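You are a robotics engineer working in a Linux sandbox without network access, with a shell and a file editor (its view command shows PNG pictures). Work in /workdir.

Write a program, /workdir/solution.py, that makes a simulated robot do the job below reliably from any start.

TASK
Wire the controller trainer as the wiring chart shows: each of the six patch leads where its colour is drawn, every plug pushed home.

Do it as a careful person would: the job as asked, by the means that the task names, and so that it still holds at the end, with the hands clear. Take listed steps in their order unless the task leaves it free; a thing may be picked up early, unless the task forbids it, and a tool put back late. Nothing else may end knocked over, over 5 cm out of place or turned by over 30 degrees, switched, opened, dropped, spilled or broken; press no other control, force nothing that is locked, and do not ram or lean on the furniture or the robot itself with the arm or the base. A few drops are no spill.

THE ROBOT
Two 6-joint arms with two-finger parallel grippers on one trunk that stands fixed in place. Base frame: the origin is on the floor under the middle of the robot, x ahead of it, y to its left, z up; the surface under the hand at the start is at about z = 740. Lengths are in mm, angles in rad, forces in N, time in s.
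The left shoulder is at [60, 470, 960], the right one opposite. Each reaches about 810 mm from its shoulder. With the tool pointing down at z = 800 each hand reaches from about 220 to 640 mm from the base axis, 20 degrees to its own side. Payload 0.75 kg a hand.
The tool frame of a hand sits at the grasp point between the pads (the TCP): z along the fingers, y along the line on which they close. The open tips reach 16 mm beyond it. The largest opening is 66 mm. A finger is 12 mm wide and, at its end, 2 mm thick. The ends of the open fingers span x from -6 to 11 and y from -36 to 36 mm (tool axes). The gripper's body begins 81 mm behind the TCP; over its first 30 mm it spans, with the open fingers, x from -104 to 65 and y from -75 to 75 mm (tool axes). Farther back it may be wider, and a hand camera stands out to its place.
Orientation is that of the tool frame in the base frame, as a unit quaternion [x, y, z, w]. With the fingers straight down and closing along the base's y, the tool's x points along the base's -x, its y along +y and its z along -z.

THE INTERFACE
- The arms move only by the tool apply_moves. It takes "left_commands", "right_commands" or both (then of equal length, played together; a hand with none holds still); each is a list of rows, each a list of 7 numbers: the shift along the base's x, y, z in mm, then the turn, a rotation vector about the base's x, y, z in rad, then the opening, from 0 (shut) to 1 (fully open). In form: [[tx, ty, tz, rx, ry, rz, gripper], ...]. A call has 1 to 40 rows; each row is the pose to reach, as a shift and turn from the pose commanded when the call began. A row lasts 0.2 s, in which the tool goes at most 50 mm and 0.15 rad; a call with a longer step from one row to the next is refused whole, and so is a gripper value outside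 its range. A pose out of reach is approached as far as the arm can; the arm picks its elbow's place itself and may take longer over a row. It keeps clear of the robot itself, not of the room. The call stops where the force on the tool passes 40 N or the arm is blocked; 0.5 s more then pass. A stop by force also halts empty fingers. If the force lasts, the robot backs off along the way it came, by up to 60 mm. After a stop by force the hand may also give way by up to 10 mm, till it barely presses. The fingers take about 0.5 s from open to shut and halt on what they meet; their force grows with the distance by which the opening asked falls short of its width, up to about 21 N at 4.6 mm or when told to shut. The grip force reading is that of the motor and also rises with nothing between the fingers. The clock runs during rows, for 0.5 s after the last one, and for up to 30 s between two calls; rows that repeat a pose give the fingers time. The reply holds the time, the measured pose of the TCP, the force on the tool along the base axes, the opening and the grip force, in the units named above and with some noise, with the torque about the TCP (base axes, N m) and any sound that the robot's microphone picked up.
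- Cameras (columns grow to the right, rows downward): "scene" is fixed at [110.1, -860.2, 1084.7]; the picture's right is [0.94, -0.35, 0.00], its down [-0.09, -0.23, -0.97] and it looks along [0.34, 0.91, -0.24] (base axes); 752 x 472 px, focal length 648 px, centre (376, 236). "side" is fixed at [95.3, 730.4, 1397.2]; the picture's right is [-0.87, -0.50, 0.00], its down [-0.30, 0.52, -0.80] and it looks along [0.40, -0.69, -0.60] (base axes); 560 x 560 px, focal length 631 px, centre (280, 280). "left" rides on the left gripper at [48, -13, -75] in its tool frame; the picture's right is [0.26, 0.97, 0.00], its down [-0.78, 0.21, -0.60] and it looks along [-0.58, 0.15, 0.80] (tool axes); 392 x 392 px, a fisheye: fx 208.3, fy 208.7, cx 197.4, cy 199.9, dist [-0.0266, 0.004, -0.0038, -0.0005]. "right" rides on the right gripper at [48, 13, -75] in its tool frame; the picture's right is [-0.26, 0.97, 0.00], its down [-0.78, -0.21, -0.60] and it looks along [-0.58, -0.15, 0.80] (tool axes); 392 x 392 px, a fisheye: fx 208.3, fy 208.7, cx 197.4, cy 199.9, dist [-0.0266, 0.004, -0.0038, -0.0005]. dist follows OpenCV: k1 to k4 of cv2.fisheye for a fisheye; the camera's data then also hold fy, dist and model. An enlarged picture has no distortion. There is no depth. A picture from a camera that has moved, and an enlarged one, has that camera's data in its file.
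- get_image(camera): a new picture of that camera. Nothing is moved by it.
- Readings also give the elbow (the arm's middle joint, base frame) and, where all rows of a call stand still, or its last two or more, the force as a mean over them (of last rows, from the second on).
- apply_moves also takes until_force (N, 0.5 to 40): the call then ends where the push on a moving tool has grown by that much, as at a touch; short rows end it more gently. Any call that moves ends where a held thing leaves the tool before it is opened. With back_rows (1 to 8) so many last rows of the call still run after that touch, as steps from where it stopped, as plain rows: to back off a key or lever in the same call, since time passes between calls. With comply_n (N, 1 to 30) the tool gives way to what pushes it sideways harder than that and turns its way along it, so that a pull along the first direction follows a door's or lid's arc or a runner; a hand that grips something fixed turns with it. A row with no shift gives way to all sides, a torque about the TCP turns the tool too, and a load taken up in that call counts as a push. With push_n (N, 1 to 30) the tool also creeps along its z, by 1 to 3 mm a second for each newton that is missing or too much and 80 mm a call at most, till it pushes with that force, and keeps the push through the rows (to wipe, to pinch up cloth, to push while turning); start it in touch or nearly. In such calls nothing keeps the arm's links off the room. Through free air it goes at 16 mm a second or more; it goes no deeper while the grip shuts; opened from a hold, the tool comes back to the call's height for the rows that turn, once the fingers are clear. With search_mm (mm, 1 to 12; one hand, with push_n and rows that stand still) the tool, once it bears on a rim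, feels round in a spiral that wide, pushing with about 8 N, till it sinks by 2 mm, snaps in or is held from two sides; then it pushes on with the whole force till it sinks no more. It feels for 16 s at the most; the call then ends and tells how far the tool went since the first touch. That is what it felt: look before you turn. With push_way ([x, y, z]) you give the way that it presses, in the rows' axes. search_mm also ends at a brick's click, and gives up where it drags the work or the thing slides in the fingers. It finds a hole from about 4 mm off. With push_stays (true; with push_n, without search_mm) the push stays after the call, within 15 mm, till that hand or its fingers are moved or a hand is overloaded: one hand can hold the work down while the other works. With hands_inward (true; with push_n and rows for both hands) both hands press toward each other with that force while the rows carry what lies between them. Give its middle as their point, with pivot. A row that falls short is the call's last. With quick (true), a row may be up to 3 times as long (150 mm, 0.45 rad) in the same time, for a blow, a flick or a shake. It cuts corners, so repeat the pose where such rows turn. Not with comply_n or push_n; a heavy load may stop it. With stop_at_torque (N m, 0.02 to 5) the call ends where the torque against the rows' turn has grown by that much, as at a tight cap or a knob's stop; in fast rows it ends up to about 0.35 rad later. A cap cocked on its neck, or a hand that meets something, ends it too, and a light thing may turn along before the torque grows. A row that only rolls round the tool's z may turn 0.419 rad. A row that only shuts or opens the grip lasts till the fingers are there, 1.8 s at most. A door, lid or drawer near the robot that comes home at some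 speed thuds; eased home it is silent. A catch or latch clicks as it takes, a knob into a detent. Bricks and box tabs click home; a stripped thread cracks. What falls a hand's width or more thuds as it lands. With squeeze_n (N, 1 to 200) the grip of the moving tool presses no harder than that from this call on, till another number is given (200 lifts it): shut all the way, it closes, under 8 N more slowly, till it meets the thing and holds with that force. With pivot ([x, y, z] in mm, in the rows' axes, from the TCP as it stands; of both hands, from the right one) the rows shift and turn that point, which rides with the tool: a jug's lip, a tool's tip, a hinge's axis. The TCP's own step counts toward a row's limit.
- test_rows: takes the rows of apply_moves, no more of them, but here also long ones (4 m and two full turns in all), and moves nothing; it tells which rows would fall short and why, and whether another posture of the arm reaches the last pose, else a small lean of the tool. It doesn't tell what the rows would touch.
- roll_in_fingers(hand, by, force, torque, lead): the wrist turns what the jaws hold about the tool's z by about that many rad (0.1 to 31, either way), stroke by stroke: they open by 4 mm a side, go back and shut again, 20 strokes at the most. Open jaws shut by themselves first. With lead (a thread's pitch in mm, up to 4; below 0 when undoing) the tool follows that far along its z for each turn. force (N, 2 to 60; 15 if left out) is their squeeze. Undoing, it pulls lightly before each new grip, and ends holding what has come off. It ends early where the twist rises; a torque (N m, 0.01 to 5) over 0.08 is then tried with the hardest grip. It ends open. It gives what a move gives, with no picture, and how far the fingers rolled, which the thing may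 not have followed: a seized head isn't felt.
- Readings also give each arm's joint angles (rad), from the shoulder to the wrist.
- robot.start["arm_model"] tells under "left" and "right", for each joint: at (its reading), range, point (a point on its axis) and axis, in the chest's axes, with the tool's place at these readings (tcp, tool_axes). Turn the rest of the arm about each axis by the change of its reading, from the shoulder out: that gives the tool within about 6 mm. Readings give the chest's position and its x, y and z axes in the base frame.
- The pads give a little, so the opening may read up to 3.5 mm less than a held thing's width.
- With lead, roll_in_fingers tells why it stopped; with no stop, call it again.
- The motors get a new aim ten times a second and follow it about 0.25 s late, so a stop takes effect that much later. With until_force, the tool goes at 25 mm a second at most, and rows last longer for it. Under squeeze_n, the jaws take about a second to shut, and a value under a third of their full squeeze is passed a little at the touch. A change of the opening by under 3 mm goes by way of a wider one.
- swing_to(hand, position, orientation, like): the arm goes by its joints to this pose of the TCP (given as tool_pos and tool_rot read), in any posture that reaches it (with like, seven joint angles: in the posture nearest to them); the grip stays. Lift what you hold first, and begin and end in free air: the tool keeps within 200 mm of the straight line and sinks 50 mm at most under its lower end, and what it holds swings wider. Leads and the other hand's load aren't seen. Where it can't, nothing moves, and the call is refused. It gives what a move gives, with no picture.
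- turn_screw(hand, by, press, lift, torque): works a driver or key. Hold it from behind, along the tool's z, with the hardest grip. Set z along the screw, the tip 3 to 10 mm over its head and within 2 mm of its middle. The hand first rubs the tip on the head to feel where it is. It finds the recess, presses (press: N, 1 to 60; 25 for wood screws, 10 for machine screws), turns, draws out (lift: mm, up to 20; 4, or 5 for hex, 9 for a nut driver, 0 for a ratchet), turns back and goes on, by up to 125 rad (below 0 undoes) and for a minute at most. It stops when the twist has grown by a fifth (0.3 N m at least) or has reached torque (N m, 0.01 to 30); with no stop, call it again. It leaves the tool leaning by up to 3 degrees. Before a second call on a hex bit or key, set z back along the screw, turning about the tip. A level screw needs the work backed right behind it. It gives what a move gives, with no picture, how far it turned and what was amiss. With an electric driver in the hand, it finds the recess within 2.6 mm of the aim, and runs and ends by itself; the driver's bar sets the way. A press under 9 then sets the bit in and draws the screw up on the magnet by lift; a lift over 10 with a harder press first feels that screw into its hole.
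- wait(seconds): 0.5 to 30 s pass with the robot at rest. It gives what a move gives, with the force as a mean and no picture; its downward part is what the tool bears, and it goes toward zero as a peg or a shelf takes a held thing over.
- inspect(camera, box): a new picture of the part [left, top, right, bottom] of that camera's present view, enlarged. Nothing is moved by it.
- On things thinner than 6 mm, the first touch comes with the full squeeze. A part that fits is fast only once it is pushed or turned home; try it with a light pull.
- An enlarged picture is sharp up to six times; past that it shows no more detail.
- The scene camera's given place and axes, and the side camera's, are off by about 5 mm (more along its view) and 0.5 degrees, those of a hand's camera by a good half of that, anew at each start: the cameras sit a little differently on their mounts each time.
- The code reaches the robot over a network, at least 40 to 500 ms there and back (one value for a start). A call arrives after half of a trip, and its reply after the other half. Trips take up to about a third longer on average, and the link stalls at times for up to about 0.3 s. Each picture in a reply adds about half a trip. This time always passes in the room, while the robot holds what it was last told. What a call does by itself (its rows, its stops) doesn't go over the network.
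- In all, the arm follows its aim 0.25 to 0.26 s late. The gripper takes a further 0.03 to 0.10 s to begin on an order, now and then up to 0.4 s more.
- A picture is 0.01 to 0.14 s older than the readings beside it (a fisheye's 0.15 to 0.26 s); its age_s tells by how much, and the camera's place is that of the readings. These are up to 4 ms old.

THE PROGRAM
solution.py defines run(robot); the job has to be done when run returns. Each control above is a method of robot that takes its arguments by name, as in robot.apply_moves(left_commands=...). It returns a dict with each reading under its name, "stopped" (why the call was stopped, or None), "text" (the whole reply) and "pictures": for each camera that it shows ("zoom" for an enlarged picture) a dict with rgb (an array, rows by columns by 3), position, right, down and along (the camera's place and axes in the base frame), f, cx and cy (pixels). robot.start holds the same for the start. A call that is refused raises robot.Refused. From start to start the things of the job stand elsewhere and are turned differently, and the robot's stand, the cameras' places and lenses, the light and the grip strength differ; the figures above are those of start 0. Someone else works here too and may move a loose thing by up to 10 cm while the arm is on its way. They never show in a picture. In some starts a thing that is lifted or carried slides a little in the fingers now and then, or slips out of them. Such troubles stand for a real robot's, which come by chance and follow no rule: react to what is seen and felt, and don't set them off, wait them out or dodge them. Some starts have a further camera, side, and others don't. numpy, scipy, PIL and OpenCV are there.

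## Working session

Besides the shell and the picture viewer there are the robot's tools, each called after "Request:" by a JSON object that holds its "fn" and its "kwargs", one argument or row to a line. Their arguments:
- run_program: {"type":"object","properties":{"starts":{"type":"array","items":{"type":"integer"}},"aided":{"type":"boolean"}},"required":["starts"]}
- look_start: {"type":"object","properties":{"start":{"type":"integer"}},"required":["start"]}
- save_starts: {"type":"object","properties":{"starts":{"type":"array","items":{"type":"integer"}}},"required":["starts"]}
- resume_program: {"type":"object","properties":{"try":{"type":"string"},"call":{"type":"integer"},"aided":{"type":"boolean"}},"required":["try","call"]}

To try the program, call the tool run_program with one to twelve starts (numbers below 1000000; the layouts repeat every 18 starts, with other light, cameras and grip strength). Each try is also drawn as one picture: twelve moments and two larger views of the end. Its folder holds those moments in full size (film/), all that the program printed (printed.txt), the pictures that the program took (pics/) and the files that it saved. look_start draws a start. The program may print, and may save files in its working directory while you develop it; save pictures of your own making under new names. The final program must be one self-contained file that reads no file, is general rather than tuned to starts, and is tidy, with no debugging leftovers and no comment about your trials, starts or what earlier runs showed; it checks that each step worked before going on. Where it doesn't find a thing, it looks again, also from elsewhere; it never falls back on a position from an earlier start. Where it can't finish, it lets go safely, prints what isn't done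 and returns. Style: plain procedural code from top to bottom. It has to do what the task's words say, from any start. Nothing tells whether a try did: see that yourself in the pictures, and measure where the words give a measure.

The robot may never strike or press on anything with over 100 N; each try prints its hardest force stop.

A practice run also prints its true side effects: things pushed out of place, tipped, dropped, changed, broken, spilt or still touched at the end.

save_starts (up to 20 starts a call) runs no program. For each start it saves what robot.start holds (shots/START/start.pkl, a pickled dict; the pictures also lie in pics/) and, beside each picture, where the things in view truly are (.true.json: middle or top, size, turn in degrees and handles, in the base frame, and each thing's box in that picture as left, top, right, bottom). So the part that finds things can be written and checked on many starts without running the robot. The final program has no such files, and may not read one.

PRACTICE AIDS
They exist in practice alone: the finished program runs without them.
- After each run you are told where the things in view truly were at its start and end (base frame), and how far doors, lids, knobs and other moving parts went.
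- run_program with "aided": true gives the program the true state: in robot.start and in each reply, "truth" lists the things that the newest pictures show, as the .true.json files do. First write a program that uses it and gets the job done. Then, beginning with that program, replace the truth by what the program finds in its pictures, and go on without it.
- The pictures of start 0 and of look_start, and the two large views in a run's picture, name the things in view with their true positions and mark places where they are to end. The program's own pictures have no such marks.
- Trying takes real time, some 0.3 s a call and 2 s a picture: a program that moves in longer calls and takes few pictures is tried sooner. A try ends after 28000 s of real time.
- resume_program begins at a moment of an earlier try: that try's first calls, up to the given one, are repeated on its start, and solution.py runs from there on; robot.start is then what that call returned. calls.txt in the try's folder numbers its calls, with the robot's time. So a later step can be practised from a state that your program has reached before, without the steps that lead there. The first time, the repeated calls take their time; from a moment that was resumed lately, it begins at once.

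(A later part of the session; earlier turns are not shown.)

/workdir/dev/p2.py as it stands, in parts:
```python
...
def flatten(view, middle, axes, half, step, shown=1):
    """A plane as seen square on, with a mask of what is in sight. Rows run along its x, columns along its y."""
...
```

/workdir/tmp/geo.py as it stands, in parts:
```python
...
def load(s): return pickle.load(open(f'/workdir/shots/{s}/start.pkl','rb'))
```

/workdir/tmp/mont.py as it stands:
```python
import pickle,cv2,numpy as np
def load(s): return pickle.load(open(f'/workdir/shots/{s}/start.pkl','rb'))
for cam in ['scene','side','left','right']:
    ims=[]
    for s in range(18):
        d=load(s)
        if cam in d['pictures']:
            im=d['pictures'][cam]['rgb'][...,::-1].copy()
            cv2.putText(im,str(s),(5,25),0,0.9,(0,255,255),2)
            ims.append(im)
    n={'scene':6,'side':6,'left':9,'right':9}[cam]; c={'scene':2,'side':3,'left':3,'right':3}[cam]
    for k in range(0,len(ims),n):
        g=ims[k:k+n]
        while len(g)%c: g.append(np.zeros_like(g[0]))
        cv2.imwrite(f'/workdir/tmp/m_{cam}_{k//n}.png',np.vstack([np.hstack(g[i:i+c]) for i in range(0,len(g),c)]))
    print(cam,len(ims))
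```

```bash
cd /workdir; cat dev/p5.py
```

```text
from p4 import *
#CUT


# ---------------------------------------------------------------- finding loose plugs

def body(plug):
    """The middle of a plug, which is given by its tip and the direction of its pin."""
    return plug[0] - 30 * plug[1]


def tail(plug):
    return plug[0] - 57 * plug[1]


def rest_level(point):
    """The height of a plug's axis when it lies at this place, on the table or on the trainer."""
    middle, axes = state["panel"]
    local = (point - middle) @ axes - TRAINER_MIDDLE
    return 6.05 + (middle[2] if (np.abs(local[:2]) < TRAINER_HALF[:2]).all() else table_z())


def likely_plugs(view, colour, middle, radius):
    """Candidates for loose plugs of a colour about a point, on the table and on the trainer."""
    found = []
    for level in {rest_level(point) for point in [*around(middle, radius), *around(middle, radius / 2), middle]}:
        found += [(score, (tip, pin)) for score, tip, pin in spot_plugs(view, colour, middle * FLAT + level * UP, radius)
                  if score > 0.4 and rest_level(tip - 30 * pin) == level]
    return sorted(found, key=lambda candidate: -candidate[0])


def at_rest(plug, eye):
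    """Slides a plug along the line of sight till it bears on what is under it, unless it clearly hangs in the air."""
    tip, pin = plug
    lowest = min(tip[2] - s * pin[2] - radius * length(pin * FLAT) for s, radius in PLUG)
    gap, sight = lowest - rest_level(body(plug)) + 6.05, body(plug) - eye
    return (tip - sight * gap / sight[2] if gap < 0.04 * length(sight) else tip), pin


def confirm_plug(hand, colour, plug):
    """Takes a close picture of a lying plug and fits its outline; gives its exact pose, or None if it is not one."""
    view = look(hand, around(body(plug), 45))
    spotted = [other for _, other in likely_plugs(view, colour, body(plug), 60) if length(body(other) - body(plug)) < 25]
    options = [(0, *plug)]
    for other in spotted[:2]:
        for pitch in (0, 0.25, 0.5):
            pin = turn(np.cross(UP, other[1]) * pitch) @ other[1]
            share, tip, pin = fit_plug(view, *at_rest((body(other) + 30 * pin + 30 * pitch * UP, pin), body(other) + 9000 * UP),
                                       firm=(0.002 * length(body(other) - view["place"]), 0.1))
            options.append((share - 0.1 * pitch, tip, pin))
    share, *plug = max(options, key=lambda option: option[0])
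    rested = at_rest(plug, view["place"])
    log('confirm', colour, round(share, 2), body(rested), np.degrees(heading(plug[1])).round(), 'pitch', np.degrees(-np.arcsin(plug[1][2])).round(), 'slid', (rested[0]-plug[0])[2].round(1), view=view, plug=plug)
    return rested if share > 0.55 else None


def view_spot(spot, radius):
    """Looks down on a place with the nearer hand that can; gives the picture, or None."""
    for hand in sorted(SIDE, key=lambda hand: length(spot - shoulder(hand)) + 0.3 * length(spot - pose(hand)[0])):
        options = view_poses(hand, spot, 300)
        if options:
            make_room(hand, spot)
            if travel(hand, options[0], table_z() + 180):
                return look(hand, around(spot, radius))
    return None


def make_room(hand, spot):
    """Parks the other hand unless it is well away from this one's work."""
    other = pose(OTHER[hand])[0]
    if SIDE[hand] * (min(spot, pose(hand)[0], key=lambda point: SIDE[hand] * point[1])[1] - other[1]) < 450:
        park(OTHER[hand])


def search_spots():
    """Places that together cover the table round the trainer."""
    middle = state["panel"][0] * FLAT + UP * (table_z() + 6)
    return [middle + [x, y, 0] for x, y in ((-60, 230), (70, 260), (70, 410), (-70, 410), (-150, 0), (-60, -230),
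                                            (70, -260), (70, -410), (-70, -410), (60, 0), (-170, 180), (-170, -180))]


def find_plugs(colour, count):
    """So many loose plugs of a colour: sought where they were last seen, then everywhere."""
    found = []
    hints = [body(plug) for plug in state["loose"].get(colour, [])]
    spots = ([np.mean(hints, axis=0)] if len(hints) > 1 and length(hints[0] - hints[1]) < 130 else []) + hints
    spots += sorted(search_spots(), key=lambda spot: min([length(spot - hint) for hint in hints], default=0))
    for spot in spots:
        if any(length(spot - body(plug)) < 15 for plug in found):
            continue
        view = view_spot(spot, 170)
        for _, plug in likely_plugs(view, colour, spot, 190)[:4] if view else []:
            if all(length(body(plug) - body(other)) > 11 for other in found):
                plug = confirm_plug(view["hand"], colour, plug)
                if plug and all(length(body(plug) - body(other)) > 9 for other in found):
                    found.append(plug)
            if len(found) == count:
                state["loose"][colour] = found
                return found
    state["loose"][colour] = found
    return found


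def survey():
    """Looks the table over and notes where each lead's plugs seem to lie."""
    seen = {colour: [] for colour in COLOURS}
    for spot in search_spots()[:9]:
        view = view_spot(spot, 190)
        for colour in COLOURS if view else []:
            seen[colour] += likely_plugs(view, colour, spot, 180)
    for colour, candidates in seen.items():
        plugs = []
        for _, plug in sorted(candidates, key=lambda candidate: -candidate[0]):
            if all(length(body(plug) - body(other)) > 18 for other in plugs):
                plugs.append(plug)
        state["loose"][colour] = plugs[:2]


# ---------------------------------------------------------------- planning grasps

def skewed(plug, skew):
    """A lying plug after it has swung about the place where it is gripped."""
    pin = about_z(skew) @ plug[1]
    return plug[0] + GRIP_AT * (pin - plug[1]), pin


def grasp_pose(plug, grasp):
    """The tool pose that holds a lying plug; the fingertips go down to what it lies on, unless it stands well up.

    A grasp is the angle from the fingers to the pin, the turn about the fingers, the roll about the plug,
    and the skew by which the closing fingers swing the plug.
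    """
    angle, flip, roll, skew = grasp
    tip, pin = skewed(plug, skew)
    axes = about_z(heading(pin)) @ about_y(-np.arcsin(pin[2])) @ turn([roll, 0, 0]) @ about_y(np.pi / 2 + angle) @ about_z(flip)
    place = tip - GRIP_AT * pin - axes @ PAD
    return place * FLAT + UP * max(floor_height(plug, axes), place[2] - 5), axes


def floor_height(plug, axes):
    """The tool's height when the open fingertips touch what a plug lies on."""
    return rest_level(body(plug)) - 6.05 - (hand_points("left", GRASP_GAP)[:4] @ axes[2]).min()


def way_out(hand, place, axes):
    """The direction in which the open hand comes to a grasp and leaves it, or None: along the fingers if there is room."""
    points = place + hand_points(hand, GRASP_GAP)[8:] @ axes.T
    needed = min(free_space(points).min(), 12) - 1
    for way in (-axes[:, 2], unit(UP - axes[:, 2]), UP):
        if (way[2] > 0.5 and joint_room(inverse(hand, place + 60 * way, axes)) > 0.02
                and free_space(np.vstack([points + back * way for back in (20, 40, 65)])).min() > needed):
            return way
    return None


def grasp_cost(hand, plug, grasp, margin=1.0):
    """How awkward a grasp is; infinite where the arm can't do it."""
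    place, axes = grasp_pose(plug, grasp)
    q = inverse(hand, place, axes)
    if joint_room(q) < 0.06 * margin:
        return np.inf
    free = clearance(hand, q, GRASP_GAP, skip=8)
    if rest_level(body(plug)) < table_z() + 20:
        free = min(free, free_space(place + hand_points(hand, GRASP_GAP)[:8] @ axes.T).min())
    if free < 5 * margin or way_out(hand, place, axes) is None:
        return np.inf
    return 3 * abs(grasp[2]) + 3 * abs(grasp[3]) + 4 * max(0, 0.25 - joint_room(q)) + max(0, 20 - free) / 10


def best_grasp(hand, plug, angle, flip, margin=1.0):
    """The best roll and skew for a grasp at this angle: its cost and the grasp."""
    best = np.inf, None
    for roll, skew in sorted(itertools.product((0, -0.15, 0.15), (0, -0.17, 0.17, -0.33, 0.33)), key=lambda v: np.abs(v).sum()):
        if 3 * (abs(roll) + abs(skew)) < best[0]:
            grasp = angle, flip, roll, skew
            best = min(best, (grasp_cost(hand, plug, grasp, margin), grasp), key=lambda option: option[0])
    return best


def socket_place(socket):
    middle, axes = state["panel"]
    return middle + axes @ SOCKETS[socket]


def upright_pose(held, point, bearing):
    """The tool pose that puts a held plug's tip at a point, pin down, with the fingers pointing along a bearing."""
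    axes = turn_onto(held[1], -UP)
    axes = about_z(bearing - heading(axes[:, 2])) @ axes
    return point - axes @ held[0], axes


def best_bearing(hand, socket, held, margin=1.0, shunned=()):
    """The best direction from which a hand plugs into a socket, with its cost."""
    point, options = socket_place(socket), [(np.inf, 0)]
    taken = np.reshape([socket_place(other) for other in state["seated"]], (-1, 3))
    for bearing in np.arange(-2.4, 2.41, 0.08):
        low, high = (inverse(hand, *upright_pose(held, point + height * UP, bearing)) for height in (-14, 70))
        room = min(joint_room(low), joint_room(high))
        if room > 0.05 * margin:
            eye = camera_pose(hand, low, np.r_[np.zeros(6), state["offsets"][hand][6:]])[0]
            free = clearance(hand, low, RELEASE_GAP, skip=8)
            hidden = free_space(np.linspace(eye, point + 20 * UP, 12)[1:-2]).min() < 6
            if free > 4 * margin:
                cables = np.maximum(0, 1 - length((taken - eye) * FLAT) / 120).sum()
                cost = 4 * max(0, 0.35 - room) + max(0, 18 - free) / 5 + hidden + 0.2 * abs(low[3]) + 1.5 * cables
                options.append((cost + sum(max(0, 1 - 3 * abs(bearing - other)) for other in shunned), bearing))
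    return min(options)


def socket_costs(socket):
    """For each hand and each angle of the grasp, how awkward it is to plug into a socket."""
    return {(hand, angle): best_bearing(hand, socket, (PAD + GRIP_AT * pin, pin))[0] + 4 * abs(angle - READY_ANGLE)
            for hand in SIDE for angle in READY_ANGLES for pin in [about_y(angle)[:, 2]]}


def plan_direct(plug, costs):
    """The cost, the hand and the grasp to take a plug straight to the socket whose costs are given."""
    best = np.inf, None, None
    for (hand, angle), socket_cost in sorted(costs.items(), key=lambda item: item[1]):
        if socket_cost < best[0]:
            cost, grasp = best_grasp(hand, plug, angle, np.pi)
            best = min(best, (cost + socket_cost, hand, grasp), key=lambda option: option[0])
    return best


def plan_picks(plug):
    """All ways to pick a plug up: their costs, hands and grasps."""
    picks = [(*best_grasp(hand, plug, angle, flip), hand) for hand in SIDE for flip in (0, np.pi)
             for angle in np.radians([50, 65, 90, 115, 130])]
    return [(cost, hand, grasp) for cost, grasp, hand in picks if grasp]


def staging_places():
    """Plug poses on the table before and beside the trainer."""
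    middle, axes = state["panel"]
    spots = [(x, y) for x in (-130, -150, -170) for y in range(-240, 241, 40)]
    spots += [(x, side * y) for x in (-90, -50, -10, 30) for y in (185, 210, 235, 260) for side in (1, -1)]
    return [(middle + axes @ [x, y, 6.05 - TRAINER_HEIGHT] + 30 * pin, pin)
            for x, y in spots for pin in (about_z(angle)[:, 0] for angle in np.arange(-5, 6) * 0.35)]


def plan_move(plug, picks, costs, anchor, partner):
    """The cost, the hand, the grasp and the place to lay a plug down, so that it can be plugged in from there.

    Its tail is to stay near the anchor, the lead's first socket, and near its loose partner, if it has one.
    """
    takers = {hand: min((cost, angle) for (other, angle), cost in costs.items() if other == hand and angle > READY_ANGLE - 0.1)
              for hand in SIDE}
    others = [other for plugs in state["loose"].values() for other in plugs if length(body(other) - body(plug)) > 5]
    things = np.array([body(other) - back * other[1] for other in others for back in (0, 60, 100, 140)]).reshape(-1, 4, 3)
    places = []
    for place in staging_places():
        strain = length((tail(place) - anchor) * FLAT) - SLACK
        room = free_space(np.array([place[0], place[0] - 75 * place[1]])).min()
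        if room < 15 or strain > 25:
            continue
        crowd = (np.maximum([60, 30, 30, 30] - length(things - body(place)), 0) / [12, 25, 25, 25]).sum()
        edge = max(0, -(body(place) - state["panel"][0]) @ state["panel"][1][:, 0] - 150) / 25
        drag = max(0, length(tail(place) - tail(partner)) - 260) / 60 if partner else 0
        outward = unit((tail(place) - anchor) * FLAT)
        spring = 0.25 * np.cross(place[1], outward)[2]
        ready = min([9] + [cost + grasp_cost(hand, skewed(place, spring), (angle, np.pi, 0, 0))
                           for hand, (cost, angle) in takers.items() if cost < np.inf])
        tried = sum(max(0, 2 - length(place[0] - other[0]) / 30) for other in state["tried"])
        places.append((ready + crowd + edge + drag + tried + max(0, strain + 25) / 15 + max(0, 45 - room) / 20
                       + abs(wrap(heading(place[1]) - heading(plug[1]))) / 2 + (1 - place[1] @ outward) / 3, place))
    best = np.inf, None, None, None
    for cost, place in sorted(places, key=lambda option: option[0]):
        for pick_cost, hand, grasp in picks:
            if cost + pick_cost < best[0]:
                total = cost + pick_cost + grasp_cost(hand, place, (*grasp[:2], 0, 0))
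                best = min(best, (total, hand, grasp, place), key=lambda option: option[0])
    return best
```

```bash
cd /workdir; cat dev/p6.py dev/p4.py dev/rec.py
```

```text
from p5 import *
#CUT


# ---------------------------------------------------------------- handling plugs

def holding(hand):
    return 9.5 < width(hand) < 12.6


def in_room(hand, held):
    """A held plug's pose in the room, from its pose in the tool frame."""
    place, axes = pose(hand)
    return place + axes @ held[0], axes @ held[1]


def in_hand(hand, plug):
    """A plug's pose in the tool frame, centred between the pads."""
    place, axes = pose(hand)
    return (plug[0] - place) @ axes * [1, 0, 1], unit(plug[1] @ axes * [1, 0, 1])


def lower(hand, place, axes):
    """Comes straight down to a pose, so that the fingertips just bear on what may be under them."""
    for _ in range(3):
        glide(hand, place + 7 * UP, axes, step=6)
        if length((pose(hand)[0] - place) * FLAT) < 1.7:
            break
    for _ in range(3):
        glide(hand, place - 2 * UP, axes, step=4)
        if pose(hand)[0][2] - place[2] < 1.5 or state["reading"][hand + "_ft_force"][2] > 4 or state["reading"]["stopped"]:
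            break


def withdraw(hand):
    """Opens the fingers a little and draws them away from a plug."""
    set_gap(hand, RELEASE_GAP)
    place, axes = pose(hand)
    way = way_out(hand, place, axes)
    glide(hand, place + 40 * (UP if way is None else way) + 12 * UP, step=10)


def pick(hand, colour, plug, grasp):
    """Picks up a lying plug; gives its pose in the tool frame, or None."""
    make_room(hand, body(plug))
    set_gap(hand, GRASP_GAP)
    place, axes = grasp_pose(plug, grasp)
    way = way_out(hand, place, axes)
    if not travel(hand, inverse(hand, place + 65 * way, axes), table_z() + 160):
        return None
    for back in (45, 26):
        glide(hand, place + back * way, axes, step=8)
        seen = confirm_plug(hand, colour, plug)
        if not seen and back == 45:
            return None
        plug = seen or plug
        if grasp_cost(hand, plug, grasp, 0.3) == np.inf:
            grasp = best_grasp(hand, plug, *grasp[:2], 0.3)[1]
            log('regrasp', grasp and np.degrees(grasp).round())
            if not grasp:
                return None
        place, axes = grasp_pose(plug, grasp)
        way = way_out(hand, place, axes)
    lower(hand, place, axes)
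    error = pose(hand)[0] - place
    log('down', error @ about_z(heading(plug[1])), np.degrees(turn_of(axes.T @ pose(hand)[1])), state["reading"][hand + "_ft_force"])
    if length(error) > 7:
        withdraw(hand)
        return None
    set_gap(hand, 0)
    place, axes = pose(hand)
    above = place[2] - floor_height(plug, axes)
    tip, pin = skewed(plug, grasp[3])
    held = in_hand(hand, (tip + UP * (above if above < 2 else 0), pin))
    log('grip', width(hand), held[0], np.degrees(np.arctan2(held[1][0], held[1][2])).round())
    if holding(hand):
        glide(hand, place + 55 * UP)
        if holding(hand):
            return held
    log('lost', width(hand))
    withdraw(hand)
    return None


def see_held(hand, held, known):
    """Measures how a plug sits in the fingers. A known pose is kept unless the plug has clearly slid."""
    place, axes = pose(hand)
    tip, pin = in_room(hand, held)
    view = look(hand, around(tip - 12 * pin, 24))
    options = [fit_plug(view, tip + along * pin + across * axes[:, 1], pin, last=30, firm=(0.4, 0.3))
               for along, across in ((0, 0), (4, 0), (-4, 0), (0, 2.5), (0, -2.5))]
    kept = fit_plug(view, tip, pin, last=30, reaches=(0.7, 0.7), firm=(2, 2))[0]
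    options.append((kept + 0.25 if known else 0.5, tip, pin))
    share, tip, pin = max(options, key=lambda option: option[0])
    log('held', round(kept, 2), round(max(o[0] for o in options[:-1]), 2), (tip - place) @ axes, np.degrees(np.arctan2(pin @ axes[:, 0], pin @ axes[:, 2])).round(1), np.degrees(pin @ axes[:, 1]).round(1), view=view, plug=(tip, pin))
    return (tip - place) @ axes, pin @ axes


def lay_down(hand, held, plug, grasp):
    """Lays a held plug down at a pose; gives the pose in which it was left."""
    make_room(hand, body(plug))
    place, axes = grasp_pose(plug, (*grasp[:2], 0, 0))
    if travel(hand, inverse(hand, place + 40 * UP, axes), table_z() + 110):
        glide(hand, place + 3 * UP, axes, step=8)
    laid = in_room(hand, held)
    log('laid', width(hand), body(laid))
    withdraw(hand)
    state["tried"].append(plug)
    return laid[0] * FLAT + UP * rest_level(body(laid)), unit(laid[1] * FLAT)


def see_socket(hand, socket, reach):
    """Where a socket is, as the hand's camera sees it now; None if the panel can't be made out."""
    middle, axes = state["sighted"]
    view = look(hand, around(middle + axes @ SOCKETS[socket], reach))
    middle, axes, shares = fit_rings(view, middle, axes, reaches=(5, 3, 2) if reach > 60 else (3, 2, 1.5), stiff=0.05)
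    log('socket', shares[socket].round(2), shares.sum().round(1), middle + axes @ SOCKETS[socket] - socket_place(socket), np.degrees(turn_of(axes @ state['panel'][1].T)), view=view, panel=(middle, axes))
    if shares[socket] < 0.3 and shares.sum() < 1.5:
        return None
    state["sighted"] = middle, axes
    return middle + axes @ SOCKETS[socket]


def aim(hand, held, socket, bearing):
    """Brings a held plug's tip down to just over its socket; gives the plug's pose in the fingers, or None."""
    target, state["sighted"] = socket_place(socket), state["panel"]
    for height in (45, 22, 8, 5, 4, 4):
        glide(hand, *upright_pose(held, target + height * UP, bearing), step=8)
        if not holding(hand):
            return None
        if height > 6:
            seen = see_socket(hand, socket, 90 if height > 30 else 45)
            target = target if seen is None else seen
        if height > 20:
            held = see_held(hand, held, True)
        tip, pin = in_room(hand, held)
        log('aim', height, (tip - target) @ about_z(bearing), np.degrees(pin[:2]))
        if height < 10 and length((tip - target) * FLAT) < 0.8 and tip[2] - target[2] < 9:
            break
    return held


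def plug_in(hand, held, socket):
    """Carries a held plug to its socket and pushes it home; tells whether it snapped in, and how it sits in the fingers."""
    bearings = []
    for _ in range(2):
        held = see_held(hand, held, False)
        cost, bearing = best_bearing(hand, socket, held, 0.3, bearings)
        log('bearing', hand, socket, round(cost, 1), np.degrees(bearing).round())
        make_room(hand, socket_place(socket))
        above = inverse(hand, *upright_pose(held, socket_place(socket) + 70 * UP, bearing))
        aimed = cost < np.inf and travel(hand, above, table_z() + 160) and aim(hand, held, socket, bearing)
        if not aimed:
            break
        held = aimed
        see_held(hand, held, True)#DBG
        send(hand, [read_pose(hand)] * 3, push_n=12, search_mm=4, push_way=[0, 0, -1])
        text = state["reading"]["text"]
        log('push', (in_room(hand, held)[0] - socket_place(socket)) @ about_z(bearing), width(hand), state['reading'][hand + '_ft_force'], [x[:70] for x in text.split('\n') if x.startswith(('the ', 'heard'))])
        see_held(hand, held, True)#DBG
        if "snap" in text:
            return True, held
        state['robot'].shot(f'miss{socket}')#DBG
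        bearings.append(bearing)
        glide(hand, pose(hand)[0] + 55 * UP, step=8)
        if not holding(hand):
            break
    return False, held


def carry(colour, plug, partner, hand, grasp, place, held=None):
    """Takes a plug, which may be held already, to another place on the table."""
    log('move', hand, grasp and np.degrees(grasp).round(), place and body(place), place and np.degrees(heading(place[1])).round())
    held = hand and (held or pick(hand, colour, plug, grasp))
    if held:
        state["loose"][colour] = [lay_down(hand, held, place, grasp)] + ([partner] if partner else [])


def advance(colour, sockets):
    """Takes one step with a lead: plugs one end in, or lays it where it is easier to take."""
    empty = [socket for socket in sockets if socket not in state["seated"]]
    plugs = find_plugs(colour, len(empty))
    if not plugs:
        log('none found')
        return
    socket, costs = empty[0], socket_costs(empty[0])
    anchor = socket_place(min(sockets, key=lambda socket: socket in empty))
    options = []
    for plug, partner in zip(plugs, [*plugs[1:], None] if len(plugs) < 2 else plugs[::-1]):
        strain = length((tail(partner) - anchor) * FLAT) - SLACK if partner else 0
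        cost, hand, grasp = plan_direct(plug, costs)
        options.append((min(cost, 20) + (10 + strain / 50 if strain > 0 else strain / 100), cost, strain, hand, grasp, plug, partner))
    _, cost, strain, hand, grasp, plug, partner = min(options, key=lambda option: option[0])
    log('plan', colour, socket, {h: round(float(costs[h, READY_ANGLE]), 1) for h in SIDE}, round(cost, 1), round(strain), hand, grasp and np.degrees(grasp).round())
    if strain > 0 and len(state["tried"]) < 4:
        move = plan_move(partner, plan_picks(partner), socket_costs(empty[1]), anchor, plug)[1:]
        if move[0]:
            return carry(colour, partner, plug, *move)
    if cost > min(costs.values()) + 3 + len(state["tried"]):
        move = plan_move(plug, plan_picks(plug), costs, anchor, partner)[1:]
        if move[0] or not hand:
            return carry(colour, plug, partner, *move)
    held = pick(hand, colour, plug, grasp)
    if not held:
        return
    home, held = plug_in(hand, held, socket)
    if home:
        state["seated"][socket] = colour
        state["loose"][colour] = [partner] if partner else []
    elif holding(hand):
        grasp = np.arctan2(held[1][0], held[1][2]), np.pi, 0, 0
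        move = plan_move(plug, [(0, hand, grasp)], costs, anchor, partner)[1:]
        return carry(colour, plug, partner, hand, grasp, move[2] or plug, held)
    withdraw(hand)
from p3 import *
#CUT


# ---------------------------------------------------------------- the chart

def locate_chart(view):
    """The pose of the panel's drawing on the chart, or None. The drawing is a little larger than the panel."""
    shrunk = dict(view, place=view["place"] / CHART_SCALE)
    panel = state["panel"][0]
    poses = [match_panel(shrunk, np.array([x, panel[1], table_z() + 146]) / CHART_SCALE,
                         about_z(yaw) @ about_y(-CHART_LEAN), (20, 170), 0)
             for x in panel[0] + np.arange(170, 400, 14) for yaw in np.arange(-0.4, 0.41, 0.1)]
    poses = [fit_rings(shrunk, *found)[:2] for found in sorted(poses, key=lambda found: -likeness(shrunk, *found))[:3]]
    middle, axes = max(poses, key=lambda found: likeness(shrunk, *found))
    state['note'].append(('chart',round(likeness(shrunk, middle, axes),2),(middle*CHART_SCALE).round(),np.degrees([heading(-axes[:,2]),np.arccos(axes[2,2])]).round()))
    return (middle * CHART_SCALE, axes) if likeness(shrunk, middle, axes) > 0.5 else None


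def read_dots(view, middle, axes):
    """The tints of the drawn sockets that are in sight, against the drawing as a whole."""
    image, mask = flatten(view, middle, axes * CHART_SCALE, (90, 130), 1)
    image = tints(image)
    image -= np.median(image[mask > 0], axis=0) + [-COLOURS["white"][0], -COLOURS["white"][1], 0]
    spots = [np.s_[int(x) + 87:int(x) + 94, int(y) + 127:int(y) + 134] for x, y, _ in SOCKETS]
    return {socket: np.median(image[spot], axis=(0, 1)) for socket, spot in enumerate(spots) if mask[spot].all()}


def pair_dots(dots):
    """The two sockets of each colour, or None if the dots' colours are not clear."""
    shares = np.array([share_of(colour, np.array([dots[socket] for socket in sorted(dots)])) for colour in COLOURS])
    ends, sockets = linear_sum_assignment(np.repeat(shares, 2, axis=0), maximize=True)
    state['note'].append(shares[ends // 2, sockets].round(2))
    if shares[ends // 2, sockets].min() < 0.35:
        return None
    return dict(zip(COLOURS, np.sort(sockets.reshape(-1, 2)).tolist()))


def read_chart(hand):
    """Finds the chart and reads which sockets each colour joins; None if it can't be read."""
    target, dots = state["panel"][0] * FLAT + [260, 0, table_z() + 130], {}
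    for attempt in range(8):
        park(OTHER[hand])
        options = view_poses(hand, target, 330, (0.9, 1.05, 1.2))
        if options and travel(hand, options[attempt // 2 * 3 % len(options)], table_z() + 200):
            view = look(hand, around(target, 250))
            found = locate_chart(view)
            if found:
                target, axes = found
                state["chart"] = target + axes @ CHART_MIDDLE, axes, CHART_HALF
                dots.update(read_dots(view, target, axes))
                wiring = len(dots) == len(SOCKETS) and pair_dots(dots)
                if wiring:
                    return wiring
        hand = OTHER[hand]
    return None
import pickle, numpy as np, cv2, os, time
np.set_printoptions(precision=1,suppress=True,linewidth=250)
class Rec:
    def __init__(s,robot): s.r=robot; s.start=robot.start; s.Refused=robot.Refused; s.log=[]; s.truth=robot.start.get('truth'); s.n=0; s.k=0; s.t=0; s.cams={c:dict({k:x for k,x in v.items() if k!='rgb'},size=v['rgb'].shape[:2]) for c,v in robot.start.get('pictures',{}).items() if c in('scene','side')}
    def __getattr__(s,name):
        def f(**kw):
            r=getattr(s.r,name)(**kw); s.n+=1; s.t=r.get('time_s',s.t)
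            s.log.append((name,kw,{k:v for k,v in r.items() if k!='pictures'}))
            if r.get('truth'): s.truth=r['truth']
            if r.get('stopped'): s.logger('STOPPED',r['stopped'])
            return r
        return f
    def logger(s,*a,view=None,plug=None,panel=None):
        import p3
        tag=''
        if view is not None:
            s.k+=1; tag=f' #{s.k}'; os.makedirs('dbg',exist_ok=True)
            pickle.dump((view,plug,panel),open(f'dbg/{s.k:03d}.pkl','wb'))
        for n in p3.state['note']: a=a+('NOTE',n)
        p3.state['note'].clear()
        with open('log.txt','a') as f: print(f'[{s.n} {s.t:.0f}s{tag}]',*a,file=f)
    def snap(s,name):
        import p3
        p3.state['cams']=s.cams
        pickle.dump({k:v for k,v in p3.state.items() if k not in('robot','reading','logger','views','sightings')},open(f'state_{s.n}.pkl','wb')); s.logger('=====',name)
    def shot(s,label):
        import p3
        m=p3.state['panel'][0]; ims=[]
        for cam in ('scene','side'):
            c=s.cams.get(cam)
            if not c: continue
            d=m+[-20,0,10]-np.array(c['position']); z=d@c['along']; u,v=c['cx']+c['f']*(d@c['right'])/z,c['cy']+c['f']*(d@c['down'])/z; h=c['f']*250/z
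            H,W=c['size']; box=[max(0,int(u-h)),max(0,int(v-h*.7)),min(W,int(u+h)),min(H,int(v+h*.7))]
            im=s.inspect(camera=cam,box=box)['pictures']['zoom']['rgb'][...,::-1]; os.makedirs('dbg',exist_ok=True); cv2.imwrite(f'dbg/shot_{s.n:04d}_{cam}_{label}.jpg',im)
    def save(s): pickle.dump(({k:v for k,v in s.start.items() if k!='pictures'},s.log),open('calls.pkl','wb'))
def restore(robot):
    """when resumed: load the state saved at the same robot time in an earlier run of this start"""
    import p3,glob
    t=robot.start.get('time_s',99)
    if t<1: return False
    start=os.getcwd().split('_start')[1]; want=open('/workdir/dev/resume.txt').read().split()
    f=[f'/workdir/runs/{w.split(":")[0]}/state_{w.split(":")[1]}.pkl' for w in want if w.split(':')[0].endswith('_start'+start)][0]
    p3.state.update(pickle.load(open(f,'rb'))); robot.n=int(f.split('state_')[1][:-4]); robot.t=t
    import json
    cams={c:json.load(open(g)) for c in ('left','right','scene','side') for g in glob.glob(os.path.dirname(f)+f'/pics/000_{c}.json')}
    if 'left' not in p3.state['lens']: p3.state['lens']={h:([cams[h]['cx'],cams[h]['cy']],cams[h]['f'],392) for h in ('left','right')}
    if 'cams' in p3.state: robot.cams=p3.state['cams']
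    else: robot.cams={c:dict(v,size=(472,752) if c=='scene' else (560,560)) for c,v in cams.items() if c in('scene','side')}; p3.state['cams']=robot.cams
    p3.state['reading']=robot.wait(seconds=0.5)
    return True
```

View /workdir/start0/pics/000_side.png

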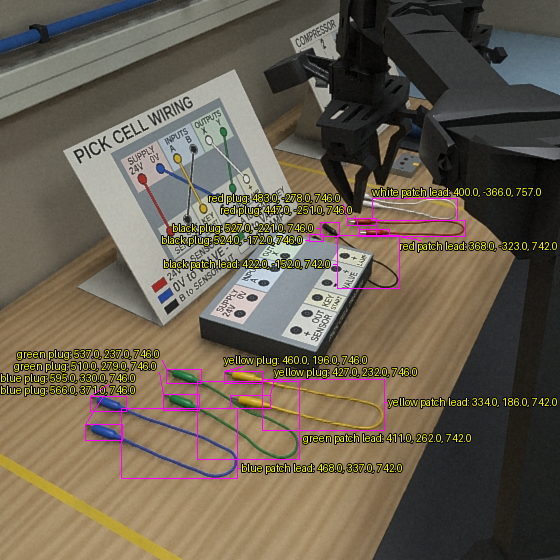

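```bash
cd /workdir/dev; ls ../runs | tail -40; cat brief.py mont.py dbg.py pushes.py pushes2.py; python brief.py 015_start15 | cut -c1-260
```

```text
003_start14
004_start2
005_start2
006_start2
007_start2
008_start10
008_start12
008_start2
008_start7
009_start14
010_start0
010_start1
010_start14
010_start3
011_start14
012_start0
012_start1
012_start11
012_start12
012_start14
012_start15
012_start2
012_start4
012_start5
012_start7
012_start8
012_start9
013_start0
013_start2
013_start4
013_start7
014_start4
015_start0
015_start1
015_start11
015_start14
015_start15
015_start2
015_start4
015_start7
import re,sys,glob
for f in sorted(glob.glob(f'/workdir/runs/{sys.argv[1]}/log.txt')):
    print('==',f.split('/')[-2]); cur=[]; t0=0
    for l in open(f):
        m=re.match(r'\[(\d+) (\d+)s(?: #(\d+))?\] (\w+|=====)(.*)',l)
        if not m: cur.append(l.strip()[:100]); continue
        n,t,k,w,rest=m.groups(); rest=re.sub(r'\s+',' ',rest).replace('[ ','[').strip()
        if w=='plan':
            x=rest.split('}')[1].split(); cur.append(f"P{rest.split()[1]}(c{x[0]} s{x[1]} {x[2][0]})")
        elif w=='move':
            v=re.findall(r'-?\d+\.?\d*',rest); cur.append('M'+(f"{rest[0]}{float(v[0]):.0f}>{float(v[4]):.0f},{float(v[5]):.0f}@{float(v[7]):.0f}" if v else '-'))
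        elif w=='confirm':
            x=rest.split(); p=float(rest.split('pitch ')[1].split()[0]); cur.append(('x'+k if float(x[1])<=.55 else 'c'+(f'{p:.0f}' if abs(p)>8 else '')))
        elif w=='grip': cur.append('G'+rest.split()[0])
        elif w=='down':
            v=list(map(float,re.findall(r'-?\d+\.?\d*',rest)))
            if sum(a*a for a in v[:3])>16: cur.append(f'DOWN{v[:3]}'.replace(' ',''))
        elif w=='push': cur.append('SNAP' if 'snap' in rest else 'miss'+re.findall(r'-?\d+\.?\d*',rest)[2])
        elif w=='STOPPED' and 'sank' not in rest and 'felt' not in rest and 'search' not in rest: cur.append('!'+n+rest.split('): ')[-1][:22].replace(' ','_'))
        elif w=='laid' and float(rest.split()[0])<9: cur.append('LAID-EMPTY')
        elif w in('lost','none','regrasp','shifted','doubt','Traceback','sweep','unplug','tug'): cur.append(w+rest[:25])
        elif w=='=====':
            s=' '.join(cur); s=re.sub(r'(x\d+)( x\d+)+( x\d+)',lambda m:m.group(1)+'..'+m.group(3).strip(),s)
            print(f' {n} +{int(t)-t0}s {rest}: {s}'[:230]); cur=[]; t0=int(t)
        if 'joint path' in rest: cur.append('JP')
    if cur: print('  ',' '.join(cur)[:600])
import cv2,glob,numpy as np,pickle,sys
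from p3 import *
ims=[]
for a in sys.argv[2:]:
    s,k=a.split(':'); run=f'/workdir/runs/{sys.argv[1]}_start{s}'
    if k.isdigit():
        view,plug,panel=pickle.load(open(f'{run}/dbg/{int(k):03d}.pkl','rb')); im=view['rgb'][...,::-1].copy(); P=[]
        if plug is not None: P=plug_outline(*plug,view['place'],57)[0][::2]
        if panel is not None: P=np.vstack([panel[0]+around(q,9)@panel[1].T for q in SOCKETS])
        for p in (project(view,P) if len(P) else []): cv2.circle(im,tuple(np.clip(p,-999,999).astype(int)),1,(255,0,255),-1)
    else:
        im=cv2.imread(sorted(glob.glob(f'{run}/dbg/shot*{k}*'))[-1]); h,w=im.shape[:2]; im=cv2.resize(im,(392,int(392*h/w)),interpolation=cv2.INTER_AREA)[:392]; im=np.vstack([im,np.zeros((392-len(im),392,3),np.uint8)])
    cv2.putText(im,a,(3,14),0,.5,(0,255,255),1); ims.append(im)
while len(ims)%4 and len(ims)>4: ims.append(ims[0]*0)
cv2.imwrite('/workdir/tmp/a.png',np.vstack([np.hstack(ims[i:i+4]) for i in range(0,len(ims),4)]))
# usage: dbg.py run_start k1 k2 ... | run_start shots [camera]
import sys,glob,pickle
from p3 import *
run=glob.glob(f'/workdir/runs/{sys.argv[1]}*')[0]; ims=[]
if sys.argv[2]=='shots':
    fs=sorted(glob.glob(run+'/dbg/shot*'+(sys.argv[3] if len(sys.argv)>3 else '')+'*'))
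    if len(sys.argv)>4: fs=fs[int(sys.argv[4]):int(sys.argv[5])]
    for f in fs:
        im=cv2.resize(cv2.imread(f),(520,364),interpolation=cv2.INTER_AREA); cv2.putText(im,f.split('shot_')[1][:-4],(3,14),0,.5,(0,255,255),1); ims.append(im)
    n=3
else:
    ks=[k for a in sys.argv[2:] for k in (range(int(a.split('-')[0]),int(a.split('-')[-1])+1))]
    for k in ks:
        view,plug,panel=pickle.load(open(f'{run}/dbg/{k:03d}.pkl','rb')); im=view['rgb'][...,::-1].copy(); P=[]
        if plug is not None: P=plug_outline(*plug,view['place'],57)[0]
        if panel is not None: P=np.vstack([panel[0]+around(s,9)@panel[1].T for s in SOCKETS])
        if len(P):
            for p in project(view,P): cv2.circle(im,tuple(np.clip(p,-999,999).astype(int)),1,(255,0,255),-1)
        cv2.putText(im,str(k),(3,14),0,.5,(0,255,255),1); ims.append(im)
    n=4
while len(ims)%n and len(ims)>n: ims.append(ims[0]*0)
cv2.imwrite('/workdir/tmp/a.png',np.vstack([np.hstack(ims[i:i+n]) for i in range(0,len(ims),n)]))
import re,sys,glob
for f in sorted(glob.glob(f'/workdir/runs/{sys.argv[1]}*/log.txt')):
    L=open(f).read().split('\n'); out=[]; b=None
    for i,l in enumerate(L):
        if '] bearing' in l: b=l.split('bearing ')[1].split()
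        if '] push' in l:
            v=[list(map(float,x.replace(',',' ').split())) for x in re.findall(r'\[([-\d., ]+)\]',l.split('push')[1])]
            k=re.search(r'#(\d+)',L[i+1]); 
            out.append(f"{b[0][0]}{b[1]}@{float(b[3]):.0f}:{v[0][2]:.0f}{'S' if 'snap' in l else ''}"+(f"#{k.group(1)}" if len(sys.argv)>2 and k else ''))
    print(f.split('/')[-2],len(out),sum('S' in o for o in out),' '.join(out))
import pickle,numpy as np,glob,sys,re
for f in sorted(glob.glob(f'/workdir/runs/{sys.argv[1]}*/calls.pkl')):
    st,log=pickle.load(open(f,'rb')); out=[]
    for i,(name,kw,r) in enumerate(log):
        if 'push_n' in kw:
            h='left' if 'left_commands' in kw else 'right'; p=np.array(r[h+'_tool_pos'])
            T=[np.array(x['centre']) for x in log[min(i+1,len(log)-1)][2].get('truth',[]) if 'plug' in x['name']]
            t=min(T,key=lambda t:np.linalg.norm(t-p)) if T else None
            w=re.search(r'first touch: \[(.*)\]',r['text']); w=[round(float(v)) for v in w.group(1).split(',')] if w else None
            prev=[x[2]['time_s'] for x in log[:i] if 'time_s' in x[2]][-1]
            out.append(f"{i+1}{h[0]}:{'?' if t is None or np.linalg.norm(t-p)>35 else int(t[2]-805)}{'S' if 'snap' in r['text'] else ''}{str(w).replace(' ','')}{r['time_s']-prev:.0f}s")
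    print(f.split('/')[-2],' '.join(out[:int(sys.argv[2])]))
== 015_start15
 58 +188s surveyed: JP
 94 +73s yellow 0 1: c c P2(c1.4 s-84 l) c c G11.0 SNAP
 127 +69s yellow 1 2: c12 P8(c1.8 s0 l) c18 c21 G11.5 SNAP
 180 +95s black 0 3: c JP c P3(c0.8 s-87 r) c c G11.2 miss-11.7 SNAP
 192 +22s black 1 3: c P7(cinf s0 N) Mr115>262,40@-80 c c27 regraspNone
 212 +41s black 2 3: c P7(cinf s0 N) Mr115>262,40@-80 c c G11.0
 246 +71s black 3 4: c P7(c1.8 s0 l) c JP c G11.2 SNAP
 268 +44s blue 0 4: c c P1(c0.8 s87 l) Ml90>476,274@0 c c G11.2
 301 +60s blue 1 5: c c P1(c1.5 s-25 l) c c G11.2 SNAP
 357 +92s blue 2 6: x77 x78 c18 P9(c1.1 s0 l) c19 c18 G11.0 miss-12. SNAP
 385 +56s white 0 6: c JP x99..x101 c P4(c1.4 s94 r) Mr90>409,-217@0 c c G11.0
 439 +87s white 1 7: c x106..x108 c P4(c0.2 s-43 r) c c G11.2 miss-12.6 SNAP
 471 +58s white 2 8: c23 P11(c1.2 s0 r) c22 c22 G11.5 SNAP
 493 +43s red 0 8: c c P0(c8.5 s137 r) Mr90>262,40@-100 c c G11.2
 516 +48s red 1 8: c c20 P0(c8.6 s-28 r) Mr115>273,120@-80 c21 c21 G11.0
 531 +29s red 2 8: c x148 c P0(cinf s-28 N) Ml90>386,210@-20 x150
 605 +156s red 3 8: x151 c9 x153..x155 c9 P0(c2.4 s-13 l) c regrasp[62. 180. 0. -19.] c G11.2 miss-14.6 miss-5.3 Ml61>469,224@-100
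 638 +56s red 4 9: c c P0(c0.2 s-86 l) c c G11.2 SNAP
 658 +43s red 5 9: c P6(cinf s0 N) Ml115>284,199@-100 c c G11.0
 690 +53s red 6 10: c P6(c0.3 s0 l) c c G11.3 SNAP
 713 +47s green 0 10: c c P5(c5.6 s117 l) Ml115>262,40@80 c c G11.0
 736 +47s green 1 10: c c P5(c6.7 s-4 l) Ml130>266,-81@80 c c G11.0
 756 +52s green 2 10: c c c JP c P5(c1.7 s-75 r) c-14 JP regraspNone
 767 +17s green 3 10: c c P5(c1.8 s-74 r) c9 regraspNone
 829 +128s green 4 11: c c c P5(c2.7 s0 r) c c G11.3 SNAP !826the_held_thing_left_th
 876 +98s green 5 12: c P10(c4.6 s0 r) c c G11.2 SNAP
   JP
```

```bash
cd /workdir/dev; cat v12.py; ls ../runs/015_start2 | head -20; ls ../runs/015_start2/pics | head -8; ls ../runs/015_start2/pics | wc -l; ls ../shots; head -20 ../runs/015_start2/calls.txt | cut -c1-150
```

```text
import p6,sys
from p6 import *
from v3 import truth
import pickle,time
np.set_printoptions(precision=0,suppress=True,linewidth=170)
W={'red': [0, 6], 'blue': [1, 9], 'yellow': [2, 8], 'black': [3, 7], 'white': [4, 11], 'green': [5, 10]}
out=[]
p6.find_plugs=lambda c,n: state['loose'][c]
def pick(h,c,p,g): out.append(f'{h[0]}{np.degrees(g[0]):.0f}'+('' if g[1] else 'F')); pin=about_y(g[0])[:,2]; return PAD+35*pin,pin
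def lay(h,held,p,g):
    out[-1]+=f'>{((body(p)-state["panel"][0])@state["panel"][1])[:2].round().astype(int).tolist()}@{np.degrees(heading(p[1])):.0f}'.replace(' ',''); state['tried'].append(p); return p
def plug(h,held,s):
    c,b=best_bearing(h,s,held); out[-1]+=f'={s}({c:.1f}@{np.degrees(b):.0f})'; return True,held
p6.pick=pick; p6.lay_down=lay; p6.plug_in=plug; p6.withdraw=lambda h:None
for s in map(int,sys.argv[1:]):
    views,st=pickle.load(open(f'/workdir/runs/012_start{s}/views.pkl','rb')); state.update(st); state['note']=[]; state['seated']={}
    m,a=locate_chart(views[5]); state['chart']=(m+a@CHART_MIDDLE,a,CHART_HALF); state['loose']={}
    for t in truth(s):
        pin=about_z(np.radians(t['yaw']+90))[:,0]; state['loose'].setdefault(t['name'].split()[0],[]).append((np.array(t['centre'])+28.5*pin,pin))
    state['loose']['white']=[(p[0]+[20,-100,0],p[1]) for p in state['loose']['red']]
    t=time.time(); print('start',s,st['panel'][0],round(np.degrees(heading(st['panel'][1][:,0]))))
    for c in ('yellow','black','blue','white','red','green'):
        state['tried']=[]; out.clear()
        for k in range(6):
            if all(x in state['seated'] for x in W[c]): break
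            advance(c,W[c])
        print('  ',c,' '.join(out),'' if all(x in state['seated'] for x in W[c]) else 'FAIL')
    print('  ',round(time.time()-t),'s')
calls.pkl
calls.txt
dbg
film
film.png
log.txt
pics
printed.txt
solution.py
state_1017.pkl
state_1072.pkl
state_1128.pkl
state_1139.pkl
state_1150.pkl
state_1161.pkl
state_1172.pkl
state_1183.pkl
state_1194.pkl
state_1205.pkl
state_1228.pkl
000_left.json
000_left.png
000_right.json
000_right.png
000_scene.json
000_scene.png
000_side.json
000_side.png
1736
0
1
10
11
12
13
14
15
16
17
2
3
4
5
6
7
8
9
1 4.3 s apply_moves
2 8.8 s apply_moves
3 9.0 s inspect
4 18.3 s apply_moves
5 20.8 s apply_moves
6 21.0 s inspect
7 30.1 s apply_moves
8 34.0 s apply_moves
9 34.2 s inspect
10 43.3 s apply_moves
11 45.4 s apply_moves
12 45.6 s inspect
13 51.7 s apply_moves
14 51.9 s inspect
15 58.4 s apply_moves
16 58.7 s inspect
17 67.8 s apply_moves
18 71.5 s apply_moves
19 71.7 s inspect
20 81.0 s apply_moves
```

```bash
cd /workdir/dev; python pushes.py 015 | cut -c1-420; python pushes2.py 015 10 | cut -c1-400
```

```text
015_start0 45 0 l2@-9:-11 l2@-73:-15 l2@-73:19 l2@-9:19 r3@18:-13 l1@5:-4 l1@-83:-9 l1@5:-4 l1@-83:-3 l1@5:-4 l1@-83:-4 l1@5:-4 l1@-83:-2 l1@5:-9 l1@-83:-16 l1@-87:6 l1@5:-6 r4@73:-10 r4@9:-26 r4@73:-8 r4@9:-9 r4@73:-8 r4@9:-6 r4@73:-3 r4@9:-6 r0@41:-5 r0@60:-6 l0@18:-5 l0@-92:-4 l0@-92:-2 l0@18:-2 l0@-78:-4 l0@-60:-12 l0@14:-4 l0@-87:-3 l5@-64:-5 l5@-32:-7 r5@0:-5 r5@78:-6 r5@0:-3 r5@78:-4 r5@83:-5 r5@0:-8 r5@73:-3 
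015_start1 34 11 l2@-96:-12 l2@0:-6 l2@-96:-16S l8@14:-7 l8@-110:-21 l8@14:-15S r3@87:-16S r7@0:-13 r7@23:-12 r7@-5:-14 r7@23:-13 r7@0:-14 r7@23:-26 r7@-5:-12 r7@14:-18S l1@-105:-17S l9@-5:-16S r4@96:-16S r11@133:-12 r11@110:-10 r11@133:-11 r11@110:-4 r11@133:-11 r11@110:-16S l0@-105:-14 l0@-83:-17S l6@-110:-16S r5@105:-16S r10@5:-11 r10@-5:-14 r10@0:-14 r10@18:-12 r10@0:-14 r10@0:-14
015_start11 20 10 l2@-50:-11 l2@-32:-6 r2@73:-10 r2@9:-1 r2@73:-14S r8@105:-4 r8@-14:-13 r8@105:-5 r8@-14:-6 r8@-9:-16S r3@78:-15S l7@-83:-10 l7@-23:-14S l1@-64:-10 l1@-83:-14S r9@105:-16S r4@87:-16S r11@110:-14S r5@92:-15S r10@0:-16S
015_start14 18 8 l2@-28:-17S l8@-28:-18S r3@101:-14S r7@-9:-15S l1@-78:-17S r9@5:-18 r9@-9:-25 r9@105:-12 r9@83:-17 r4@105:-15S l0@-83:-12 l0@-101:-11 l0@-83:-16S r5@110:-14S r10@0:-12 r10@87:-5 r10@0:-11 r10@87:-9
015_start15 17 12 l2@0:-16S l8@14:-14S r3@92:-12 r3@78:-17S l7@-133:-15S l1@-101:-16S l9@0:-12 l9@-18:-11S r4@101:-13 r4@78:-16S r11@124:-16S l0@-96:-15 l0@-73:-5 l0@-105:-15S l6@-115:-16S r5@83:-17S r10@-5:-16S
015_start2 50 2 l2@-18:-11 l2@-73:-14 l2@-18:-11 l2@-73:-7 l2@-73:-14S r8@9:-15S r3@73:-13 r3@92:-5 r3@73:-6 r3@92:-7 r3@73:-2 r3@92:-6 r3@73:-9 r3@92:-23 r3@73:-4 r3@92:-6 r3@73:-9 r3@92:-14 r3@73:-5 r3@92:-19 l1@-78:-1 l1@-96:-1 l1@-78:-2 l1@-96:-2 l1@-78:-2 l1@-96:-1 l1@-78:-2 l1@-96:-2 l1@-73:-3 l1@-92:-8 l1@-78:-2 l1@-96:-2 l1@-78:-2 l1@-96:-2 r0@23:-1 r0@32:-2 l0@-78:-4 l0@-96:-22 l0@-87:-3 l0@-69:-2 l0@-83:-3 
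015_start4 35 2 l2@28:-12 l2@-115:-14S l8@37:-15S r3@83:-12 r3@101:-6 r3@83:-8 r3@101:-20 r3@83:-18 r3@101:-23 r3@83:-7 r3@101:-20 r3@83:-6 r3@101:-11 r3@83:-8 r3@101:-11 l1@-119:-10 l1@-96:-6 l1@-110:-8 l1@-87:-12 l1@-124:-7 l1@-101:-6 l1@-110:-8 l1@-87:-8 l1@-115:-11 l1@-92:-6 l1@-124:-3 l1@-101:-7 r4@87:-4 r4@18:-13 r4@87:-11 r4@23:-18 r4@87:-4 r4@18:-14 r4@87:-6 r4@105:-15
015_start7 46 4 l2@9:-15 l2@-87:-14 l2@9:-5 l2@-87:-3 l2@9:-18S r3@69:-11 r3@28:-11 r3@69:-10 r3@28:-10 r3@69:-10 r3@28:-18 r3@69:-8 r3@28:-11 r3@73:-2 r3@28:-10 l1@-96:-15 l1@-73:-6 l1@-96:-18S l9@9:-6 l9@-14:-23 l9@9:-26 l9@-14:-20 l9@9:-29 l9@-14:-26 r4@73:-2 r4@18:-7 r4@73:-13 r4@18:-22 r4@73:-7 r4@23:-7 r4@73:-2 r4@18:0 r4@73:-6 r4@18:-9 l0@-101:-18S l6@-96:-17S l5@-23:-18 l5@-5:-31 r5@14:-3 r5@73:-11 r5@14:-11 
015_start0 91l:4[0,-1,-9]6s 109l:2[-4,3,-14]14s 459l:43[-5,0,2]17s 478l:43[-2,0,0]17s 518r:2[-1,0,-11]6s 949l:12[11,6,-4]15s 966l:7[-2,5,-8]12s 1007l:13[9,2,-2]12s 1026l:13[-2,-2,-2]18s 1067l:13[9,4,-2]12s
015_start1 86l:4[-5,2,-10]9s 105l:11[11,5,-3]11s 143l:0S[-1,0,-13]7s 198l:12[-6,-2,-3]19s 216l:-1[-7,-6,-16]15s 255l:?S[-4,1,-6]11s 292r:0S[-1,0,-13]7s 348r:3[0,-1,-9]6s 364r:4[0,0,-9]7s 403r:3[0,-2,-9]7s
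015_start11 89l:3[-1,0,-10]5s 107l:9[-5,3,-6]10s 151r:5[-2,1,-9]17s 168r:13[5,-4,-1]18s 208r:1S[-4,-2,-13]8s 260r:13[-8,10,-2]14s 276r:3[-1,-3,-11]9s 313r:12[-7,8,-4]16s 329r:10[-1,-3,-4]18s 370r:0S[-3,0,-7]15s
015_start14 91l:0S[-1,0,-7]7s 127l:0S[0,0,-6]7s 164r:0S[0,-2,-8]18s 198r:0S[-1,-1,-13]7s 259l:0S[0,-1,-7]9s 292r:-5[3,1,-6]5s 308r:-9[0,2,-4]20s 352r:5[-4,0,-10]15s 369r:0[0,0,-5]9s 530r:?S[0,-1,-6]8s
015_start15 88l:0S[1,0,-6]9s 121l:1S[0,0,-5]9s 156r:5[0,1,-7]5s 174r:0S[0,-1,-13]7s 240l:0S[-3,1,-14]9s 295l:0S[-2,1,-14]7s 332l:4[-1,1,-9]8s 351l:0S[-1,1,-13]7s 416r:?[-1,-2,-9]7s 433r:?S[-1,-2,-13]6s
015_start2 93l:3[-1,1,-9]6s 112l:6[-1,4,-6]8s 151l:4[-2,2,-10]12s 168l:9[4,0,-6]19s 207l:1S[0,0,-6]10s 260r:0S[-1,-1,-13]7s 300r:2[-1,-3,-12]6s 319r:9[1,-3,-5]9s 358r:10[4,-2,-5]16s 376r:6[3,-4,-6]7s
015_start4 88l:2[-3,2,-11]11s 106l:0S[0,0,-6]9s 175l:0S[-1,0,-6]9s 213r:3[0,-4,-11]8s 232r:10[3,-5,-5]8s 270r:10[0,-8,-6]14s 289r:-3[6,-8,-18]10s 336r:1[0,-10,-16]18s 354r:-4[2,0,-5]8s 406r:13[0,-6,-6]19s
015_start7 95l:4[-4,0,-10]8s 113l:4[-4,1,-10]9s 153l:13[9,5,-1]12s 172l:13[-1,-1,0]19s 213l:0S[-2,1,-14]7s 274r:3[-1,-4,-10]9s 293r:6[-5,-4,-10]13s 336r:5[-1,-1,-9]9s 354r:3[-2,-2,-10]9s 395r:7[-2,-7,-9]14s
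```

```bash
cd /workdir/dev; cat > m1.py <<'E'
from p6 import *
import pickle,sys
ims=[]
for s in map(int,sys.argv[1:]):
    views,st=pickle.load(open(f'/workdir/runs/012_start{s}/views.pkl','rb')); state.update(st); state['seated']={}
    mid=st['panel'][0]*FLAT+[10,0,744]; acc=0; w=0
    best=None
    for v in views:
        if v['axes'][2,2]>-0.6: continue
        im,m=flatten(v,mid,np.eye(3),(210,480),1.25)
        x,y=(1.25*np.arange(-int(h/1.25),int(h/1.25)+1) for h in (210,480))
        d=np.hypot(x[:,None]+mid[0]-v['place'][0],y[None]+mid[1]-v['place'][1])
        q=m/(d+50)
        if best is None: best=np.zeros_like(q); acc=np.zeros_like(im)
        acc[q>best]=im[q>best]; best=np.maximum(best,q)
    im=np.ascontiguousarray(acc[::-1,::-1,::-1]).astype(np.uint8); cv2.putText(im,str(s),(3,18),0,.7,(0,255,255),2); ims.append(im)
cv2.imwrite('/workdir/tmp/a.png',np.vstack([np.hstack(ims[i:i+2]) for i in range(0,len(ims),2)]))
E
python m1.py 0 1 2 4 5 7 8 9; cp ../tmp/a.png ../tmp/b.png; python m1.py 11 12 14 15
```

```text
(no output)
```

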